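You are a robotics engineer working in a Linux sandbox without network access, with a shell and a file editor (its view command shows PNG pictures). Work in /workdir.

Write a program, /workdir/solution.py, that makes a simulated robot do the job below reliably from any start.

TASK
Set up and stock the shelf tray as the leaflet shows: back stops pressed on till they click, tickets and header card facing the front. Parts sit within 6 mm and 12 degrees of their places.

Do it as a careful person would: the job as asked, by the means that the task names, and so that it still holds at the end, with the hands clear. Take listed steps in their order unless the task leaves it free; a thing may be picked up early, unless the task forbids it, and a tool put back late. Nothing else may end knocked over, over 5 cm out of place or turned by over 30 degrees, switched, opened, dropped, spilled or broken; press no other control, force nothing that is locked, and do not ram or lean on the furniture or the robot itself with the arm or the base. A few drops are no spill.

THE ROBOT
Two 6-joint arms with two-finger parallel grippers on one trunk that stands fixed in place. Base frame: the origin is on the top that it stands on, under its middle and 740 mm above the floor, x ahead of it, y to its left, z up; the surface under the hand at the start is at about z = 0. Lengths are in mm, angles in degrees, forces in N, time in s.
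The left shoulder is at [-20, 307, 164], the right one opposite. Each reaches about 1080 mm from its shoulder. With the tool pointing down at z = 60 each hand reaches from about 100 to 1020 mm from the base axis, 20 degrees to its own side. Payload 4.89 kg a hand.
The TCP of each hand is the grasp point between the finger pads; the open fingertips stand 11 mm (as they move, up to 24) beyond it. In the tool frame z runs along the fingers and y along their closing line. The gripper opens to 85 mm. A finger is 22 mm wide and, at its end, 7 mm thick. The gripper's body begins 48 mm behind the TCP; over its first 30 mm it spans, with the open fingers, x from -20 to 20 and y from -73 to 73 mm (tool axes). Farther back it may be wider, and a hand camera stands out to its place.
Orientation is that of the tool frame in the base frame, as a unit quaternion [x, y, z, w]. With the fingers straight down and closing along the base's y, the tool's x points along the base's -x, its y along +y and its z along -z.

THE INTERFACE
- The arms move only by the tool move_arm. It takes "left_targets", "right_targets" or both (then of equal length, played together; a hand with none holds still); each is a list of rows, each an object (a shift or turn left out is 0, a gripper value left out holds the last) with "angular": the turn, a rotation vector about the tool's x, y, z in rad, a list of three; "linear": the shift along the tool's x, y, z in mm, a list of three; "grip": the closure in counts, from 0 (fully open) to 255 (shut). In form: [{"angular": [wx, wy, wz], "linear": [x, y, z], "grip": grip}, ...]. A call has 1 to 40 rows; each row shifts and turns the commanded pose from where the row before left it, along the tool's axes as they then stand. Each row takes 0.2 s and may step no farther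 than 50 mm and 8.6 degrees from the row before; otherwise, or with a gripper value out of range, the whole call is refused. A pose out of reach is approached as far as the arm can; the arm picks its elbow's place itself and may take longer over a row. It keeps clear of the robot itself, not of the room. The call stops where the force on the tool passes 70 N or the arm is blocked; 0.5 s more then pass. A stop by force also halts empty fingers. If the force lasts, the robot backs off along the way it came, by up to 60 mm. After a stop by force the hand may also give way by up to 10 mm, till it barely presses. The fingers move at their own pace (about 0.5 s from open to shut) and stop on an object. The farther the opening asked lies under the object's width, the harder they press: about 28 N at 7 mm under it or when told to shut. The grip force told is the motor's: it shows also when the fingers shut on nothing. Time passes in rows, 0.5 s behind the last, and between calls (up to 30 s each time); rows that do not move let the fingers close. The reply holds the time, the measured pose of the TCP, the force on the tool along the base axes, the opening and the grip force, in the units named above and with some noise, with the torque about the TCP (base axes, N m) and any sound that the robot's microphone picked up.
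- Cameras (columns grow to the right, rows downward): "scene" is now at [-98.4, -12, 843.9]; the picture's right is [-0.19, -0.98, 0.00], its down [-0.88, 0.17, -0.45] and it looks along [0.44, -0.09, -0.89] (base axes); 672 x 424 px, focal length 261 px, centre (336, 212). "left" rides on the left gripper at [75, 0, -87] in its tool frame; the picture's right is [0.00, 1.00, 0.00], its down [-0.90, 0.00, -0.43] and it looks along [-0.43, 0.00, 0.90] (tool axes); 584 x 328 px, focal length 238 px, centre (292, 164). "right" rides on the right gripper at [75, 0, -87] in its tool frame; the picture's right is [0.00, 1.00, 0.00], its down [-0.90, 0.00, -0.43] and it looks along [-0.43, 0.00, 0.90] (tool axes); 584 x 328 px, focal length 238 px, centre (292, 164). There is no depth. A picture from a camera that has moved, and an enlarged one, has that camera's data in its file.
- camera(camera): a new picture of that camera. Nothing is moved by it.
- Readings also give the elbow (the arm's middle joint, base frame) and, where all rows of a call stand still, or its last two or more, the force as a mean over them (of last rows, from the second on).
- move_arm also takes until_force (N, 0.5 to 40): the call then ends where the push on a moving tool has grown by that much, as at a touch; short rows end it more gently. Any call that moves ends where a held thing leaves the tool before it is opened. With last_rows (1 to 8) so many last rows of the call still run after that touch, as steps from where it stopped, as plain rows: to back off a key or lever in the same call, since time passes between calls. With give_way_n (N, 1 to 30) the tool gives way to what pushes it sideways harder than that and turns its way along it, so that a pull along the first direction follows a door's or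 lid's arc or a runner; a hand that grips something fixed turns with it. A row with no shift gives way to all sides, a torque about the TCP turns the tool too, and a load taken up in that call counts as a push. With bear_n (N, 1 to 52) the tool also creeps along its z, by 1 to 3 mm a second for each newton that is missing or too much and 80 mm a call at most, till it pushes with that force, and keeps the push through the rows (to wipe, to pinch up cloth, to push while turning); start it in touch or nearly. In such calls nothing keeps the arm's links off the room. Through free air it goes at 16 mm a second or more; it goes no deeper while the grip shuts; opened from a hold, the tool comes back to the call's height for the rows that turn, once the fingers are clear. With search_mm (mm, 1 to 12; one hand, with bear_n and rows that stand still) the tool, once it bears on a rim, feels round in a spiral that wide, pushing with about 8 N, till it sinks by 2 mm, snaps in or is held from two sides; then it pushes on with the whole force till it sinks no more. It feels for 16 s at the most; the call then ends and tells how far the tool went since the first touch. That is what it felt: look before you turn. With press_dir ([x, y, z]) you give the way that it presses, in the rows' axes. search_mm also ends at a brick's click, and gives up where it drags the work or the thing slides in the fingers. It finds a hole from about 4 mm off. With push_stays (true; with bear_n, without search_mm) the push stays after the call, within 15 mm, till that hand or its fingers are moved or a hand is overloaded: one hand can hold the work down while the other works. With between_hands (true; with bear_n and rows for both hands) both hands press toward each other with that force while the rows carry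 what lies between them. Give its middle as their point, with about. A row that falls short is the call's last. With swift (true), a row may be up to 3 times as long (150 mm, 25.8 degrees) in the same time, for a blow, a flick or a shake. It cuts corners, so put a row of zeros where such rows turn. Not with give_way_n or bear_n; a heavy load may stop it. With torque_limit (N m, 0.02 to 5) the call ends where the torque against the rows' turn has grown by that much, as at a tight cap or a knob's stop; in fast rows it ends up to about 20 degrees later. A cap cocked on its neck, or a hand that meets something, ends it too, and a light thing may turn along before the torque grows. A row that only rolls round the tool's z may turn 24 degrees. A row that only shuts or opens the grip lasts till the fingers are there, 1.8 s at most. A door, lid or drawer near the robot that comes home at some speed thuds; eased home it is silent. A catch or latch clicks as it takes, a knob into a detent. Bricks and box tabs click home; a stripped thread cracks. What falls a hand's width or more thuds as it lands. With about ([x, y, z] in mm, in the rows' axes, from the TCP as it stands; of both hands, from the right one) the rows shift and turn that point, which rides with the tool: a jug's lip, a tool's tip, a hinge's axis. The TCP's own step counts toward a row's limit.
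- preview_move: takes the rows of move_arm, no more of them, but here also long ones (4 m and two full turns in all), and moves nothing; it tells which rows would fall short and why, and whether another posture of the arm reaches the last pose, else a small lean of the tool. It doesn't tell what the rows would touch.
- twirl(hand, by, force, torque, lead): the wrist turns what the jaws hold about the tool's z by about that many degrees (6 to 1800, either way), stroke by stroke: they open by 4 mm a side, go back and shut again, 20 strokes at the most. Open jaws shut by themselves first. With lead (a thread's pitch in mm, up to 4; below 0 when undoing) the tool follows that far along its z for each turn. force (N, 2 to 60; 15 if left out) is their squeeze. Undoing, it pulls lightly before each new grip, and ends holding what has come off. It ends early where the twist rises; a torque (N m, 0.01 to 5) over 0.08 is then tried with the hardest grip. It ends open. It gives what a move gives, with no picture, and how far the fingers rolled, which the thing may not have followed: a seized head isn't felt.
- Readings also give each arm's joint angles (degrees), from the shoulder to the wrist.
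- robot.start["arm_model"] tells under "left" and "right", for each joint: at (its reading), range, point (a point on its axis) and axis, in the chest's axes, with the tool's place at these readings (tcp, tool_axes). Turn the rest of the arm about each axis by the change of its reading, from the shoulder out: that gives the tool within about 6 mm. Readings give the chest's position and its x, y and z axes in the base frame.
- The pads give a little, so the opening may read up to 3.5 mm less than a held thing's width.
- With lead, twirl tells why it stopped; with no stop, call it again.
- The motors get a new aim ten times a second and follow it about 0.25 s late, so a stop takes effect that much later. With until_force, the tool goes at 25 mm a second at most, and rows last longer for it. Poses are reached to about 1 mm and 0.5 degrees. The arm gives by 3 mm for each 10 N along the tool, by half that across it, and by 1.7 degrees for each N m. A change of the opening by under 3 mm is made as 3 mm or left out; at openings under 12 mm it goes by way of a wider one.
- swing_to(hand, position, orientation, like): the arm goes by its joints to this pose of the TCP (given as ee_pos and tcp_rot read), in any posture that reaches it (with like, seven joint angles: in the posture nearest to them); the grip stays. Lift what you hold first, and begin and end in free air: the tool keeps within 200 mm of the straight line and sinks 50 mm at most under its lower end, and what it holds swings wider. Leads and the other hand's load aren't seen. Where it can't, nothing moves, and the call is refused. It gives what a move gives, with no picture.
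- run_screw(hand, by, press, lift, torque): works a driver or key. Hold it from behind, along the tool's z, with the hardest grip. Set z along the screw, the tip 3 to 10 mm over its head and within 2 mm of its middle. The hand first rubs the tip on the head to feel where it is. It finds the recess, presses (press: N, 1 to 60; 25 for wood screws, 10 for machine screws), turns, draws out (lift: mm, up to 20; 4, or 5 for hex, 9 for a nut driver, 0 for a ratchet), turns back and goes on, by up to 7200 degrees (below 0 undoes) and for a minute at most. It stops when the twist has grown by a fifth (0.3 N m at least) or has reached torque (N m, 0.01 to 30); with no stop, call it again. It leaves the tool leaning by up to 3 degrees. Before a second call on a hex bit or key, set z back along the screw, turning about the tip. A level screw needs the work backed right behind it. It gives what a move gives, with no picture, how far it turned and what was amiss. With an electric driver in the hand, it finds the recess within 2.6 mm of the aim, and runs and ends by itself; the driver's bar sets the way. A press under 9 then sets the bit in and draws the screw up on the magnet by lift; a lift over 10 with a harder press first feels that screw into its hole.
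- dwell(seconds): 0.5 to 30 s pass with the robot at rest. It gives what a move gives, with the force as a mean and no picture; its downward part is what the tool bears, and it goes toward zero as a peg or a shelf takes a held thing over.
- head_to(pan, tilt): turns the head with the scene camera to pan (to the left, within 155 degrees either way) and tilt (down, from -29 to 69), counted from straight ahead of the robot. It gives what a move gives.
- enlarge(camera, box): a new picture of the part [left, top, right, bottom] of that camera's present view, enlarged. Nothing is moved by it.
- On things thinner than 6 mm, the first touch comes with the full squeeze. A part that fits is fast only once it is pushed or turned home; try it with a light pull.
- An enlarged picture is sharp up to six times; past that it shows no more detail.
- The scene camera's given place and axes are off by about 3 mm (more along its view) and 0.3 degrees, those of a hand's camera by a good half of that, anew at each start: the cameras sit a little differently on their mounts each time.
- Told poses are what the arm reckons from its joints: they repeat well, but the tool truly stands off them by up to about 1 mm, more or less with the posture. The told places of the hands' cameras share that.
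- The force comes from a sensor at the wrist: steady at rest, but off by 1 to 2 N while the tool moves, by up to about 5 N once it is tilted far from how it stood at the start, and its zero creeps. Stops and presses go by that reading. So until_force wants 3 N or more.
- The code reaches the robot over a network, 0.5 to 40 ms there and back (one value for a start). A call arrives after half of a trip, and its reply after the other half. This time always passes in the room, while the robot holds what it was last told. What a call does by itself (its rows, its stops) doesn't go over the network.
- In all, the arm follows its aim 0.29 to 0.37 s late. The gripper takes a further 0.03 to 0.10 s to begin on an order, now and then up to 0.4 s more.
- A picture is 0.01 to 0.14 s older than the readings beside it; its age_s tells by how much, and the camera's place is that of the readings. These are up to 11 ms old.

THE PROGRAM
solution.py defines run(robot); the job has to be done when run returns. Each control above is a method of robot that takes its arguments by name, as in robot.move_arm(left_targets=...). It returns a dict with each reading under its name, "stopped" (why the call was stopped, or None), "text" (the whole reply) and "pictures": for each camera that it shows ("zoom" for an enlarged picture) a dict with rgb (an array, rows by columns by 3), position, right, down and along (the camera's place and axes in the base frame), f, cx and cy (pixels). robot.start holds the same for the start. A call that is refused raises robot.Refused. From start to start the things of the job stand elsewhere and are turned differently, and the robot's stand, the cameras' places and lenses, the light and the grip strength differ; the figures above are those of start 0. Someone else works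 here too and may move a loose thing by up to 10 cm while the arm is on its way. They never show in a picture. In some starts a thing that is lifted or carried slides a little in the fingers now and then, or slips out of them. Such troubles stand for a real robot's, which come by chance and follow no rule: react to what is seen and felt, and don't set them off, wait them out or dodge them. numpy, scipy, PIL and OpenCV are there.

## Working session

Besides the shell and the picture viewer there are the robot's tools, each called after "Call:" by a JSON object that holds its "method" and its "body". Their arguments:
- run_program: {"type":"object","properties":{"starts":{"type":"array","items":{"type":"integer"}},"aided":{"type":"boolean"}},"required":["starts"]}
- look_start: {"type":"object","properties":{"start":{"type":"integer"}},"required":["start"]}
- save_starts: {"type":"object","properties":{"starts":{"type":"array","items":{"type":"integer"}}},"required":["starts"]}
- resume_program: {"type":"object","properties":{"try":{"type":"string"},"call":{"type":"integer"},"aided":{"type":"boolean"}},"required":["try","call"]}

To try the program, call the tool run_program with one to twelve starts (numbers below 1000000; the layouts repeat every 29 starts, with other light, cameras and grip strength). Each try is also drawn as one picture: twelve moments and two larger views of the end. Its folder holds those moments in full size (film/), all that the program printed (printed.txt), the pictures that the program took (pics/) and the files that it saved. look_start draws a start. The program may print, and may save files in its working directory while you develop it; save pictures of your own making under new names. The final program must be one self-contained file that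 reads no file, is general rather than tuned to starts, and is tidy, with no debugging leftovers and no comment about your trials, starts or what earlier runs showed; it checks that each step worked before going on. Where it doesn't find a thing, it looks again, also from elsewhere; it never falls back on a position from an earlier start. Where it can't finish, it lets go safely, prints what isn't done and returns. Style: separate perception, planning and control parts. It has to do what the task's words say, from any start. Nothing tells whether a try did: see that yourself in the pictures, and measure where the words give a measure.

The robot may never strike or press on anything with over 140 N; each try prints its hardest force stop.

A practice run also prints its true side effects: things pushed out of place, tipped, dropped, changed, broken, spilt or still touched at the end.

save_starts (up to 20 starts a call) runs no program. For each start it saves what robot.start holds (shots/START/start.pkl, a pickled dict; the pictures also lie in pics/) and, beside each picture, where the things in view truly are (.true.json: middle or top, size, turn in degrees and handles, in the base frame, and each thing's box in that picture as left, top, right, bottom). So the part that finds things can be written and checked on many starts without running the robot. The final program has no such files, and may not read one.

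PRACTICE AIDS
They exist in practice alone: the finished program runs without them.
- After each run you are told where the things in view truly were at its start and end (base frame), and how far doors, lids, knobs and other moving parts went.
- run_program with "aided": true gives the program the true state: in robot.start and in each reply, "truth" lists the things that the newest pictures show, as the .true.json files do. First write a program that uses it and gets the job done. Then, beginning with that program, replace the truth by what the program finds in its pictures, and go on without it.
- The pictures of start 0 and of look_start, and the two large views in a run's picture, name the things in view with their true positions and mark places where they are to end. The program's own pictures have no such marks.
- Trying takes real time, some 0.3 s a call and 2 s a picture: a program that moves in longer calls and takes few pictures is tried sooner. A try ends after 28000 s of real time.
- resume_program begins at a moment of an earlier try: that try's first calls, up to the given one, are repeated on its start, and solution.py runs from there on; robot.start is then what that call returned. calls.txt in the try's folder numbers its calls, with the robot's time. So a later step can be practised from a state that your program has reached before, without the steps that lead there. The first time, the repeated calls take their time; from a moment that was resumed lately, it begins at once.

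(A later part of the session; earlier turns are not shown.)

```bash
cd /workdir && ls -la . dev dev/src && wc -l dev/src/*.py
```

```text
.:
total 104
drwxr-xr-x  8 agent agent  4096 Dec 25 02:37 .
drwxr-xr-x 22 root  root   4096 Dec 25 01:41 ..
drwxr-xr-x  2 agent agent  4096 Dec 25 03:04 __pycache__
drwxr-xr-x  3 agent agent  4096 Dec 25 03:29 dev
-rw-r--r--  1 agent agent   747 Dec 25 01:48 lay.py
drwxr-xr-x  2 agent agent  4096 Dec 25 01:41 pics
drwxr-xr-x 22 agent agent  4096 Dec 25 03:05 runs
drwxr-xr-x 31 agent agent  4096 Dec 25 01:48 shots
-rw-r--r--  1 agent agent 60007 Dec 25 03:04 solution.py
drwxr-xr-x  3 agent agent  4096 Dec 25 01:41 start0
-rw-r--r--  1 agent agent   538 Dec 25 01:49 tile.py

dev:
total 7876
drwxr-xr-x 3 agent agent    4096 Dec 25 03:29 .
drwxr-xr-x 8 agent agent    4096 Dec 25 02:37 ..
-rwxr-xr-x 1 agent agent     126 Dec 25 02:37 build.sh
-rw-r--r-- 1 agent agent    3266 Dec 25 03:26 c1.py
-rw-r--r-- 1 agent agent    1552 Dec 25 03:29 c2.py
-rw-r--r-- 1 agent agent 7937833 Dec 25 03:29 colours.pkl
-rw-r--r-- 1 agent agent    1909 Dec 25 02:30 diag.py
-rw-r--r-- 1 agent agent    2634 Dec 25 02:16 dims.py
-rw-r--r-- 1 agent agent     862 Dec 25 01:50 e1.py
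-rw-r--r-- 1 agent agent    1059 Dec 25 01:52 e2.py
-rw-r--r-- 1 agent agent    1125 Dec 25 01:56 e3.py
-rw-r--r-- 1 agent agent    1179 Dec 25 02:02 e4.py
-rw-r--r-- 1 agent agent    1063 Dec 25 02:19 e5.py
-rw-r--r-- 1 agent agent     986 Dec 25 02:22 e6.py
-rw-r--r-- 1 agent agent    1095 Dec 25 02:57 e7.py
-rw-r--r-- 1 agent agent    2811 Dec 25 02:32 feas.py
-rw-r--r-- 1 agent agent    2408 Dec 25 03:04 hook_log.py
-rw-r--r-- 1 agent agent    5008 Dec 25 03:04 hook_truth.py
-rw-r--r-- 1 agent agent    1139 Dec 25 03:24 lib.py
-rw-r--r-- 1 agent agent     911 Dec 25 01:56 ortho.py
-rwxr-xr-x 1 agent agent     271 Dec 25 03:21 p.sh
-rw-r--r-- 1 agent agent     868 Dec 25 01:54 show.py
drwxr-xr-x 2 agent agent    4096 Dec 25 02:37 src
-rw-r--r-- 1 agent agent     799 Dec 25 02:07 t2.py
-rw-r--r-- 1 agent agent    1222 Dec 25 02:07 t3.py
-rw-r--r-- 1 agent agent     452 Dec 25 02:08 t4.py
-rw-r--r-- 1 agent agent    2356 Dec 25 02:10 t5.py
-rw-r--r-- 1 agent agent    1283 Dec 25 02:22 t6.py
-rw-r--r-- 1 agent agent     672 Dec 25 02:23 t7.py
-rw-r--r-- 1 agent agent    3781 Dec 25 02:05 t_plate.py
-rw-r--r-- 1 agent agent    2414 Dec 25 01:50 xlib.py

dev/src:
total 76
drwxr-xr-x 2 agent agent  4096 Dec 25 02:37 .
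drwxr-xr-x 3 agent agent  4096 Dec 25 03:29 ..
-rw-r--r-- 1 agent agent  6382 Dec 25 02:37 a_geometry.py
-rw-r--r-- 1 agent agent  3521 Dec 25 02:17 b_kit.py
-rw-r--r-- 1 agent agent  1911 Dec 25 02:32 b_world.py
-rw-r--r-- 1 agent agent  6369 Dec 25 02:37 c_body.py
-rw-r--r-- 1 agent agent  9146 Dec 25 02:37 d_fit.py
-rw-r--r-- 1 agent agent 13398 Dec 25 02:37 f_plan.py
-rw-r--r-- 1 agent agent  5962 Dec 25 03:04 g_control.py
-rw-r--r-- 1 agent agent  5902 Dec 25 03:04 h_job.py
  173 dev/src/a_geometry.py
   80 dev/src/b_kit.py
   58 dev/src/b_world.py
  136 dev/src/c_body.py
  185 dev/src/d_fit.py
  279 dev/src/f_plan.py
  134 dev/src/g_control.py
  126 dev/src/h_job.py
 1171 total
```

```bash
cd /workdir && cat dev/src/a_geometry.py dev/src/b_kit.py dev/src/b_world.py
```

```text
"""Sets up and stocks the shelf tray as its leaflet shows.

Sections: geometry, the kit, the robot's body, perception, planning, control, the job.
Lengths are in mm, angles in degrees; a pose is a 4 x 4 matrix in the base frame.
"""
import functools
import itertools
from dataclasses import dataclass, field

import cv2
import numpy as np
from scipy import ndimage
from scipy.optimize import least_squares
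from scipy.spatial import ConvexHull
from scipy.spatial.transform import Rotation

# =====================================================================================
# GEOMETRY
# =====================================================================================

X, Y, Z = np.eye(3)


def unit(v):
    return v / (np.linalg.norm(v, axis=-1, keepdims=True) + 1e-12)


def frame(rotation=None, position=(0, 0, 0)):
    pose = np.eye(4)
    if rotation is not None:
        pose[:3, :3] = rotation
    pose[:3, 3] = position
    return pose


def shift(x=0.0, y=0.0, z=0.0):
    return frame(position=(x, y, z))


def turn(axis, degrees):
    return frame(cv2.Rodrigues(np.radians(degrees) * np.asarray(axis, float))[0])


def inverse(pose):
    return frame(pose[:3, :3].T, -pose[:3, :3].T @ pose[:3, 3])


def apply(pose, points):
    return np.asarray(points, float) @ pose[:3, :3].T + pose[:3, 3]


def rotation_vector(pose):
    return Rotation.from_matrix(pose[:3, :3]).as_rotvec()


def heading(pose):
    return np.degrees(np.arctan2(pose[1, 0], pose[0, 0]))


def difference(a, b):
    """Distance and angle between two poses."""
    return (np.linalg.norm(a[:3, 3] - b[:3, 3]),
            np.degrees(np.linalg.norm(rotation_vector(inverse(a) @ b))))


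def nudge(step):
    """The pose for a small step: three shifts, then a rotation vector in degrees."""
    return frame(cv2.Rodrigues(np.radians(np.asarray(step[3:], float)))[0], step[:3])


def between(a, b, share):
    """The pose that lies this share of the way from a to b."""
    spin = cv2.Rodrigues(rotation_vector(inverse(a) @ b) * share)[0]
    return frame(a[:3, :3] @ spin, a[:3, 3] + (b[:3, 3] - a[:3, 3]) * share)


DOWN = turn(Y, 180)


class Boxes:
    """A set of oriented boxes, for clearances and for lines of sight."""

    def __init__(self, centres, axes, halves):
        self.centres, self.axes, self.halves = centres, axes, halves

    @classmethod
    def spanning(cls, *spans):
        """Boxes from (x0, x1, y0, y1, z0, z1) spans."""
        spans = np.array(spans, float).reshape(-1, 3, 2)
        return cls(spans.mean(2), np.tile(np.eye(3), (len(spans), 1, 1)),
                   np.abs(spans[..., 1] - spans[..., 0]) / 2)

    @classmethod
    def joined(cls, sets):
        sets = [cls.spanning(), *sets]
        return cls(*(np.concatenate([getattr(s, name) for s in sets])
                     for name in ("centres", "axes", "halves")))

    def __len__(self):
        return len(self.centres)

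    def at(self, pose):
        return Boxes(apply(pose, self.centres), pose[:3, :3] @ self.axes, self.halves)

    def grown(self, by):
        return Boxes(self.centres, self.axes, self.halves + by)

    def corners(self):
        signs = np.array(list(itertools.product((-1, 1), repeat=3)))
        return self.centres[:, None] + (signs * self.halves[:, None]) @ self.axes.transpose(0, 2, 1)

    def local(self, points):
        """Points in the axes of each box: (boxes, points, 3)."""
        return (points[None] - self.centres[:, None]) @ self.axes

    def distance(self, points):
        """Signed distance from each point to the nearest box."""
        out = np.abs(self.local(points)) - self.halves[:, None]
        gaps = np.linalg.norm(np.maximum(out, 0), axis=2) + np.minimum(out.max(2), 0)
        return gaps.min(0, initial=1e9)

    def hide(self, points, eye):
        """Which points cannot be seen from the eye."""
        start = self.local(points)
        ray = self.local(eye[None]) - start
        ray[np.abs(ray) < 1e-9] = 1e-9
        a, b = (-self.halves[:, None] - start) / ray, (self.halves[:, None] - start) / ray
        enter, leave = np.minimum(a, b).max(2), np.maximum(a, b).min(2)
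        return ((enter < leave) & (leave > 0) & (leave < 1)).any(0)

    def clearance(self, other, limit=40.0):
        """Smallest gap to the other boxes by separating axes; the limit if it is wider."""
        if not len(self) or not len(other):
            return limit
        out = np.maximum(np.abs(other.local(self.centres)) - other.halves[:, None], 0)
        j, i = np.nonzero(np.linalg.norm(out, axis=2) < np.linalg.norm(self.halves, axis=1) + limit)
        if not len(i):
            return limit
        a, b = self.axes[i].transpose(0, 2, 1), other.axes[j].transpose(0, 2, 1)
        crossed = np.cross(a[:, :, None], b[:, None]).reshape(-1, 9, 3)
        crossed[np.linalg.norm(crossed, axis=2) < 1e-3] = Z
        axes = np.concatenate([a, b, unit(crossed)], 1)
        gaps = (np.abs(axes @ (self.centres[i] - other.centres[j])[..., None])
                - np.abs(axes @ self.axes[i]) @ self.halves[i][..., None]
                - np.abs(axes @ other.axes[j]) @ other.halves[j][..., None])
        return min(limit, gaps.max(1).min())


def convex_edges(corners):
    """Edges of a convex body as (start, end, normal of one face, normal of the other)."""
    hull = ConvexHull(corners)
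    edges = []
    for i, neighbours in enumerate(hull.neighbors):
        for j in neighbours:
            if j > i and hull.equations[i, :3] @ hull.equations[j, :3] < 0.999:
                a, b = np.intersect1d(hull.simplices[i], hull.simplices[j])
                edges.append((hull.points[a], hull.points[b], hull.equations[i, :3], hull.equations[j, :3]))
    return edges


class Outline:
    """Points along the edges of convex bodies, with the faces that meet there."""

    def __init__(self, bodies, spacing=3.0, lines=()):
        rows = []
        edges = [edge for body in bodies for edge in convex_edges(body)] + list(lines)
        for a, b, one, other in edges:
            length = np.linalg.norm(b - a)
            count = int(np.clip(length / spacing, 3, 40))
            margin = min(1.5 / length, 0.3)
            rows += [(a + (b - a) * s, (b - a) / length, one, other)
                     for s in np.linspace(margin, 1 - margin, count)]
        self.points, self.tangents, self.one, self.other = np.array(rows).transpose(1, 0, 2)


# =====================================================================================
# THE KIT, as the leaflet draws it. A part's frame lies in its middle, with x along its
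# length and z up; its front looks along -y. The plate's frame lies on its underside.
# =====================================================================================

FLOOR = 12.0                                # top of the plate
LANE = 74.1                                 # from one lane to the next
HOLDER_FLOOR = 8.0
COLOURS = ("purple", "green", "red")        # left to right, seen from the front


class Shape:
    """A rigid body: boxes for clearances and sight, an outline for fitting to pictures."""

    def __init__(self, spans, bodies=None, lines=(), spacing=3.0):
        self.boxes = Boxes.spanning(*spans)
        self.bodies = self.boxes.corners() if bodies is None else np.array(bodies, float)
        self.outline = Outline(self.bodies, spacing, lines)
        self.corners = self.bodies.reshape(-1, 3)
        self.size = np.ptp(self.corners, axis=0)


def centred(length, depth, height):
    return (-length / 2, length / 2, -depth / 2, depth / 2, -height / 2, height / 2)


@dataclass
class Kind:
    name: str
    shape: Shape
    places: list            # (x, y, turn) on the plate
    rim: float              # how far what takes it stands above the plate's top
    has_front: bool = False

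    @property
    def height(self):
        return self.shape.size[2]

    def seat(self, index):
        """Where the part belongs, in the plate's frame."""
        x, y, degrees = self.places[index]
        return shift(x, y, FLOOR + self.height / 2) @ turn(Z, degrees)


def lanes(y):
    return [(k * LANE, y, 0) for k in (-1, 0, 1)]


STOP = Kind("back stop", Shape([(-17, 17, -10, 10, -36, -20.2), (-21.8, 21.8, -3.8, 3.8, -20, 35.8)], spacing=2),
            lanes(0.6), 8)
DIVIDER = Kind("divider", Shape(
    [(-60, 60, -2, 2, -27.5, 12.5), (-52, 52, -2, 2, 12, 20), (-45, 45, -2, 2, 12, 27.5)],
    [[(s * x, y, z) for s in (-1, 1) for y in (-2, 2) for x, z in ((60, -27.5), (60, 12.5), (45, 27.5))]]),
    [(k * LANE, 8.5, 90) for k in (-1.5, -0.5, 0.5, 1.5)], 12)
FENCE = Kind("fence", Shape([centred(226, 4, 36)]), [(0, -62.0, 0)], 12)
CARTON = Kind("carton", Shape([centred(58, 42, 88)]), lanes(-33.0), 0)
TICKET = Kind("ticket", Shape([centred(50, 4, 32)], spacing=2), lanes(-85.6), 8, True)
HEADER = Kind("header card", Shape([centred(200, 4, 130)]), [(0, 84.0, 0)], 24, True)
STEPS = (STOP, DIVIDER, FENCE, CARTON, TICKET, HEADER)


def plate_shape():
    """The plate with its three pegs and a slot for each thin part."""
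    spans, lines = [(-135, 135, -95, 95, 0, FLOOR)], []
    spans += [(x - 11.9, x + 11.9, y - 4.9, y + 4.9, FLOOR, FLOOR + 7.5) for x, y, _ in STOP.places]
    for kind, wall, lip in ((TICKET, 3, 1.8), (DIVIDER, 3, 1.8), (FENCE, 3, 1.8), (HEADER, 4, 2.4)):
        length, width, top = kind.shape.size[0] / 2 + 0.5 + wall, 2.5 + wall, FLOOR + kind.rim
        for x, y, degrees in kind.places:
            along, across = (Y, X) if degrees else (X, Y)
            half = along * length + across * width
            spans.append((x - half[0], x + half[0], y - half[1], y + half[1], FLOOR, top))
            for side in (-1, 1):
                middle = np.array([x, y, top]) + across * side * (width - lip)
                lines.append((middle - along * (length - 3), middle + along * (length - 3), Z, Z))
    return Shape(spans, lines=lines, spacing=4.0)


PLATE = plate_shape()


@dataclass(eq=False)
class Holder:
    """One slot of a wooden holder; its frame lies on the table under the slot's middle."""
    kind: Kind
    pose: np.ndarray

    @property
    def boxes(self):
        half, rim = self.kind.shape.size[0] / 2, 40 if self.kind is HEADER else 20
        return Boxes.spanning((-half - 12, half + 12, -24, 24, 0, HOLDER_FLOOR),
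                              (-half - 3.5, half + 3.5, -5.5, 5.5, HOLDER_FLOOR, rim)).at(self.pose)

    def takes(self, kind):
        return kind is self.kind or (self.kind is not HEADER and kind.shape.size[0] < self.kind.shape.size[0])

    def seat(self, kind):
        return self.pose @ shift(z=HOLDER_FLOOR + kind.height / 2)


@dataclass(eq=False)
class Part:
    kind: Kind
    colour: str
    pose: np.ndarray
    holder: Holder = None
    place: int = None       # which of its kind's places on the plate it fills

    @property
    def name(self):
        return f"{self.colour} {self.kind.name}"

    @property
    def boxes(self):
        return self.kind.shape.boxes.at(self.pose)

    @property
    def upright(self):
        return self.pose[2, 2] > 0.9


@dataclass
class World:
    """What is known about the things on the table."""
    plate: np.ndarray = None
    parts: list = field(default_factory=list)
    holders: list = field(default_factory=list)
    fixtures: list = field(default_factory=lambda: [MAST_FOOT])

    def obstacles(self, without=None):
        """Everything but one part; the table itself is left out."""
        plate = [] if self.plate is None else [PLATE.boxes.at(self.plate)]
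        return Boxes.joined(plate + self.fixtures + [holder.boxes for holder in self.holders]
                            + [part.boxes for part in self.parts if part is not without])

    def placed(self, kind, index):
        return next((part for part in self.parts if part.kind is kind and part.place == index), None)
```

```bash
cd /workdir && cat dev/src/c_body.py dev/src/d_fit.py
```

```text
# =====================================================================================
# THE ROBOT'S BODY. The left arm mirrors the right one; joints are the six that move.
# =====================================================================================

SIDES = ("left", "right")
MIRROR = np.diag([1.0, -1.0, 1.0, 1.0])
SHOULDER = np.array([60.0, -420.0, 164.0])
UPPER_ARM, FOREARM, WRIST_OFFSET, WRIST, HAND = 425.0, 392.0, 134.0, 100.0, 242.0
JOINT_RANGES = np.array([(-170, 170), (-95, 112), (2, 164), (-66, 273), (-170, 170), (-175, 175)])
OPEN = 85.2
CAMERA_MOUNT = frame(np.array([(0, 1, 0), (-0.9027, 0, -0.4302), (-0.4302, 0, 0.9027)]).T, (75, 0, -87.5))


def other(side):
    return SIDES[side == "left"]


def mirrored(side, pose):
    return MIRROR @ pose @ MIRROR if side == "left" else pose


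def base_of(side):
    return mirrored(side, frame(position=SHOULDER))[:3, 3]


class Balls:
    """A set of spheres."""

    def __init__(self, centres, radii):
        self.centres, self.radii = centres, radii

    @classmethod
    def along(cls, *links):
        """Spheres along (start, end, radius, count) links."""
        return cls(np.concatenate([np.linspace(a, b, count) for a, b, _, count in links]),
                   np.concatenate([np.full(count, radius) for _, _, radius, count in links]))

    @classmethod
    def joined(cls, sets):
        return cls(np.concatenate([s.centres for s in sets]), np.concatenate([s.radii for s in sets]))

    def __getitem__(self, rows):
        return Balls(self.centres[rows], self.radii[rows])

    def clearance(self, other):
        if isinstance(other, Boxes):
            return (other.distance(self.centres) - self.radii).min()
        return (np.linalg.norm(self.centres[:, None] - other.centres, axis=2)
                - self.radii[:, None] - other.radii).min()

    def hide(self, points, eye, margin=0.0):
        """Which points cannot be seen from the eye."""
        lengths = np.linalg.norm(points - eye, axis=1)
        depths = np.clip(unit(points - eye) @ (self.centres - eye).T, 0, lengths[:, None])
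        return (((self.centres - eye) ** 2).sum(1) - depths ** 2 < (self.radii + margin) ** 2).any(1)


MAST = Balls.along(((-15, 0, 94), (-175, 0, 820), 20, 30))
MAST_FOOT = Boxes.spanning((-105, 73, -25, 25, 88, 109), (-48, 48, -48, 48, 0, 60), (-35, 35, -35, 35, 60, 88))


class Posture:
    """An arm at given joint angles: its tool's pose and its links."""

    ROOT, MOVING, FOREARM, WRIST = slice(0, 22), slice(5, None), slice(26, 36), slice(39, None)

    def __init__(self, side, joints):
        self.side, self.joints = side, np.asarray(joints, float)
        pan, lift, bend, pitch, lean, _ = np.radians(self.joints)
        ahead, aside = np.array([(np.cos(pan), np.sin(pan), 0), (-np.sin(pan), np.cos(pan), 0)])
        upper, fore, wrist, above = (np.sin(a) * ahead + np.cos(a) * Z for a in (
            lift, lift + bend, lift + bend - pitch + np.pi / 2, lift + bend - pitch))
        down = -above * np.sin(lean) + aside * np.cos(lean)
        elbow = SHOULDER + UPPER_ARM * upper
        fore_end = elbow + FOREARM * fore
        hinge = fore_end + WRIST_OFFSET * aside
        flange = hinge + WRIST * wrist
        tool = frame(np.column_stack([-wrist, np.cross(wrist, down), down]), flange + HAND * down)
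        self.tool = mirrored(side, tool @ turn(Z, self.joints[5]))
        self.links = Balls.along(
            (SHOULDER - 150 * Z, SHOULDER + 20 * Z, 64, 5), (SHOULDER + 40 * aside, SHOULDER + 160 * aside, 62, 4),
            (SHOULDER + 138 * aside, elbow + 138 * aside, 52, 13), (elbow + 27 * aside, elbow + 150 * aside, 58, 4),
            (elbow + 7 * aside, fore_end + 7 * aside, 42, 13), (fore_end - 13 * aside, hinge, 42, 5),
            (hinge - 12 * wrist, flange + 10 * wrist, 42, 5), (flange - 20 * down, flange + 80 * down, 42, 5))
        if side == "left":
            self.links.centres[:, 1] *= -1

    @classmethod
    def reaching(cls, side, pose):
        """The elbow-up posture that puts the tool there, or None."""
        pose = mirrored(side, pose)
        down = pose[:3, 2]
        flange = pose[:3, 3] - HAND * down - SHOULDER
        radius = np.hypot(*flange[:2])
        if radius < WRIST_OFFSET + 10:
            return None
        pan = np.arctan2(flange[1], flange[0]) - np.arcsin(WRIST_OFFSET / radius)
        ahead, aside = np.array([(np.cos(pan), np.sin(pan), 0), (-np.sin(pan), np.cos(pan), 0)])
        wrist = unit(np.cross(down, aside))
        out, up = (flange - WRIST * wrist) @ ahead, (flange - WRIST * wrist)[2]
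        cosine = (out ** 2 + up ** 2 - UPPER_ARM ** 2 - FOREARM ** 2) / (2 * UPPER_ARM * FOREARM)
        if abs(cosine) > 0.97 or abs(down @ aside) > 0.93:
            return None
        bend = np.arccos(cosine)
        lift = np.arctan2(out, up) - np.arctan2(FOREARM * np.sin(bend), UPPER_ARM + FOREARM * cosine)
        joints = np.degrees([(pan + np.pi) % (2 * np.pi) - np.pi, lift, bend,
                             lift + bend - np.arctan2(-wrist[2], wrist @ ahead), np.arccos(down @ aside),
                             np.arctan2(pose[:3, 0] @ np.cross(wrist, down), -pose[:3, 0] @ wrist)])
        if (joints < JOINT_RANGES[:, 0] + 4).any() or (joints > JOINT_RANGES[:, 1] - 4).any():
            return None
        return cls(side, joints)


def fingertip(gap):
    """How far the fingertips stand beyond the TCP."""
    return np.interp(gap, (5, 25, 45, 65, 85), (24.1, 23.6, 21.6, 17.7, 10.9))


@functools.lru_cache(maxsize=None)
def gripper(gap):
    """The gripper's boxes in the tool's frame."""
    tip, inner = fingertip(gap), gap / 2
    spans = [(-20, 20, -42, 42, -103, -49), (-35, 35, -35, 35, -140, -103),
             (-55, -31, -15, 15, -120, -84), (30, 98, -14, 14, -118, -82)]
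    for half, near, far, back, front in ((11, inner, inner + 7, tip - 37.5, tip),
                                         (8, inner + 5, inner + 13.5, tip - 37.5, tip - 6.5),
                                         (14, inner + 5, inner + 22, tip - 45, tip - 26),
                                         (14, inner + 5, inner + 33, tip - 62, tip - 38),
                                         (18, 20, 63 + gap / 8.5, -85, tip - 60)):
        spans += [(-half, half, s * near, s * far, back, front) for s in (-1, 1)]
    return Boxes.spanning(*spans)


OPEN_HAND = gripper(OPEN)


def camera_pose(picture):
    return frame(np.column_stack([picture[k] for k in ("right", "down", "along")]), picture["position"])


class View:
    """One picture, with the camera's pose corrected for the error of its mount."""

    def __init__(self, picture, mount_error, gains=np.ones(3)):
        self.told = camera_pose(picture)
        self.pose = self.told @ nudge(mount_error)
        self.focal, self.centre = picture["f"], np.array([picture["cx"], picture["cy"]])
        self.rgb = np.asarray(picture["rgb"], np.float32) * gains.astype(np.float32)
        self.size = np.array(self.rgb.shape[1::-1])
        self.tones = cv2.GaussianBlur(np.log(self.rgb + 25), (0, 0), 0.8)
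        self.blockers, self.arms = Boxes.spanning(), MAST

    @property
    def eye(self):
        return self.pose[:3, 3]

    def project(self, points):
        """Pixels of the points, and how many mm a pixel spans there."""
        local = apply(inverse(self.pose), points)
        scale = np.maximum(local[..., 2], 1e-3) / self.focal
        return local[..., :2] / scale[..., None] + self.centre, scale

    def covers(self, pixels, margin=2):
        return ((pixels > margin) & (pixels < self.size - margin)).all(-1)


def sample(image, pixels):
    """The image's values at a two-dimensional array of pixel positions."""
    return cv2.remap(image, (pixels - 0.5).astype(np.float32), None, cv2.INTER_LINEAR,
                     borderMode=cv2.BORDER_REPLICATE)


class EdgeScan:
    """Looks across the visible edges of a shape in one view for edges in the picture."""

    def __init__(self, view, shape, pose, reach, others, member=None):
        line, spin = shape.outline, pose[:3, :3].T
        points = apply(pose, line.points)
        sight = unit(view.eye - points)
        facing = [(n @ spin * sight).sum(1) > 0.02 for n in (line.one, line.other)]
        pixels, _ = view.project(points)
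        keep = np.nonzero((facing[0] | facing[1]) & view.covers(pixels))[0]
        solid = Boxes.joined([shape.boxes.grown(-0.25).at(pose), view.blockers, others])
        keep = keep[~(solid.hide(points[keep], view.eye) | view.arms.hide(points[keep], view.eye))]
        self.view, self.count = view, len(keep)
        self.local, self.points = line.points[keep], points[keep]
        if not self.count:
            return
        self.pixels, self.scale = view.project(self.points)
        along = unit(view.project(self.points + line.tangents[keep] @ spin)[0] - self.pixels)
        outward = view.project(self.points + (line.one + line.other)[keep] @ spin)[0] - self.pixels
        across = along[:, ::-1] * (1, -1)
        self.across = across * np.where((across * outward).sum(1) < 0, -1, 1)[:, None]
        self.step = 0.5 * np.median(self.scale)
        half = int(np.ceil(reach / self.step)) + 4
        self.offsets = np.arange(-half, half + 1) * self.step
        spots = self.pixels[:, None] + self.across[:, None] * (self.offsets / self.scale[:, None])[..., None]
        tones = sum(sample(view.tones, spots + k * along[:, None]) for k in (-1.5, 0, 1.5)) / 3
        slope = np.linalg.norm(np.gradient(tones, axis=1), axis=2) * 2
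        before, after = np.roll(slope, 1, 1), np.roll(slope, -1, 1)
        self.strength = slope ** 2 / (slope ** 2 + 0.035 ** 2) * ((slope >= before) & (slope > after))
        self.strength[:, [0, -1]] = 0
        self.peaks = self.offsets + self.step * np.clip(
            0.5 * (before - after) / (before - 2 * slope + after - 1e-9), -0.5, 0.5)
        if member is not None:
            fits = sample(member, spots)
            inner, outer = np.roll(fits, 4, 1), np.roll(fits, -4, 1)
            crease = (facing[0] & facing[1])[keep, None]
            self.strength *= inner * np.where(crease, 0.6 * outer, 1 - 0.6 * outer)

    def motion(self, points):
        """How far across the edges (mm) the scan's points have gone if they now lie there."""
        return ((self.view.project(points)[0] - self.pixels) * self.across).sum(1) * self.scale

    def response(self, blur):
        """Nearness to an edge of the picture, at each offset."""
        spread = max(blur, 2 * self.step) / self.step
        taps = np.arange(-int(2 * spread) - 1, int(2 * spread) + 2)
        shape = np.exp(-0.5 * (taps / spread) ** 2)
        return np.max([w * np.roll(self.strength, k, 1) for k, w in zip(taps, shape)], 0)

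    def nearest(self, expected, width):
        """Offset and weight of the likeliest edge near the expected offsets."""
        width = max(width, 2 * self.step)
        weights = self.strength * np.exp(-0.5 * ((self.peaks - expected[:, None]) / width) ** 2)
        rows, best = np.arange(self.count), weights.argmax(1)
        return self.peaks[rows, best], weights[rows, best]


@dataclass
class Fit:
    pose: np.ndarray
    support: float = 0.0        # share of the visible outline that lies on an edge
    count: int = 0
    doubt: np.ndarray = None    # rough error along each free direction
    scans: list = ()


def fit_outline(views, shape, pose, freedoms, reach, others=None, colour=None, pivot=None):
    """Moves a shape till its edges lie on the pictures' edges.

    freedoms are steps (see nudge) in the pivot's frame; the search covers plus and minus
    each of them, and reach is the farthest that this moves an edge.
    """
    others = Boxes.spanning() if others is None else others
    pivot = frame(position=pose[:3, 3]) if pivot is None else pivot
    freedoms = np.array(freedoms, float)
    amounts = np.zeros(len(freedoms))

    def moved(amounts):
        return pivot @ nudge(amounts @ freedoms) @ inverse(pivot) @ pose

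    def scan(reach):
        scans = [EdgeScan(v, shape, moved(amounts), reach, others, colour and v.member(colour)) for v in views]
        scans = [s for s in scans if s.count]
        return scans, [np.column_stack([s.motion(apply(moved(amounts + 0.01 * e), s.local)) / 0.01
                                        for e in np.eye(len(freedoms))]) for s in scans]

    scans, slopes = scan(reach)
    if sum(s.count for s in scans) < 8:
        return Fit(pose, doubt=np.full(len(freedoms), 99.0))
    levers = np.percentile(np.abs(np.concatenate(slopes)), 90, axis=0)
    pace = max(0.45, reach / 11, 2 * min(s.step for s in scans))
    grid = np.array(list(itertools.product(
        *[np.linspace(-1, 1, 2 * int(np.clip(np.ceil(lever / pace), 1, 12)) + 1) for lever in levers])))
    scores = np.zeros(len(grid))
    for s, slope in zip(scans, slopes):
        rows = np.arange(0, s.count, 1 + s.count // 500)
        columns = np.rint(grid @ slope[rows].T / s.step).astype(int) + len(s.offsets) // 2
        scores += s.response(0.6 * pace)[rows, np.clip(columns, 0, len(s.offsets) - 1)].mean(1) * s.count
    amounts = grid[np.argmax(scores * (1 - 0.01 * (grid ** 2).sum(1)))]

    scans, slopes = scan(2.5 * pace)
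    if sum(s.count for s in scans) < 8:
        return Fit(pose, doubt=np.full(len(freedoms), 99.0))
    slope, more = np.concatenate(slopes), np.zeros(len(freedoms))
    noise = np.concatenate([np.maximum(s.scale, 0.3) for s in scans])
    for width in np.geomspace(pace, 0.3, 6):
        found, weights = np.concatenate([s.nearest(k @ more, width) for s, k in zip(scans, slopes)], 1)
        weighted = slope * (weights / noise ** 2 / 6)[:, None]
        normal = weighted.T @ slope + np.eye(len(freedoms))
        more = np.linalg.solve(normal, weighted.T @ found - amounts)
    doubt = np.sqrt(np.diag(np.linalg.inv(normal))) * np.abs(freedoms).max(1)
    return Fit(moved(amounts + more), weights.mean(), len(weights), doubt, scans)


def on_table(shift_by, turn_by):
    """The freedoms of a thing that rests on the table."""
    return [(shift_by, 0, 0, 0, 0, 0), (0, shift_by, 0, 0, 0, 0), (0, 0, 0, 0, 0, turn_by)]


def calibrate(views, plate, others):
    """The error of a hand camera's mount and the plate's pose, from views with the hand turned."""
    values = np.zeros(9)
    spreads = np.array([5, 5, 2, 1.8, 1.8, 1.8, 0.15, 0.15, 0.15])

    def plate_at(values):
        return plate @ shift(*values[:2]) @ turn(Z, values[2])

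    for reach in (7.0, 2.0, 1.2):
        marks = []
        for view in views:
            view.pose = view.told @ nudge(values[3:])
            fit = fit_outline([view], PLATE, plate_at(values), on_table(reach, reach / 5), 1.3 * reach, others)
            if fit.support > 0.3:
                scan = EdgeScan(view, PLATE, fit.pose, 2.0, others)
                offsets, weights = scan.nearest(np.zeros(scan.count), 0.5)
                marks.append((scan, offsets, np.sqrt(weights / 12) / np.maximum(scan.scale, 0.4)))
        if len(marks) < 3:
            return None

        def misses(values):
            for scan, _, _ in marks:
                scan.view.pose = scan.view.told @ nudge(values[3:])
            return np.concatenate([(scan.motion(apply(plate_at(values), scan.local)) - offsets) * weights
                                   for scan, offsets, weights in marks] + [0.3 * values / spreads])

        values = least_squares(misses, values, loss="soft_l1", f_scale=0.2, x_scale=spreads, max_nfev=20).x
    return values[3:], plate_at(values)
```

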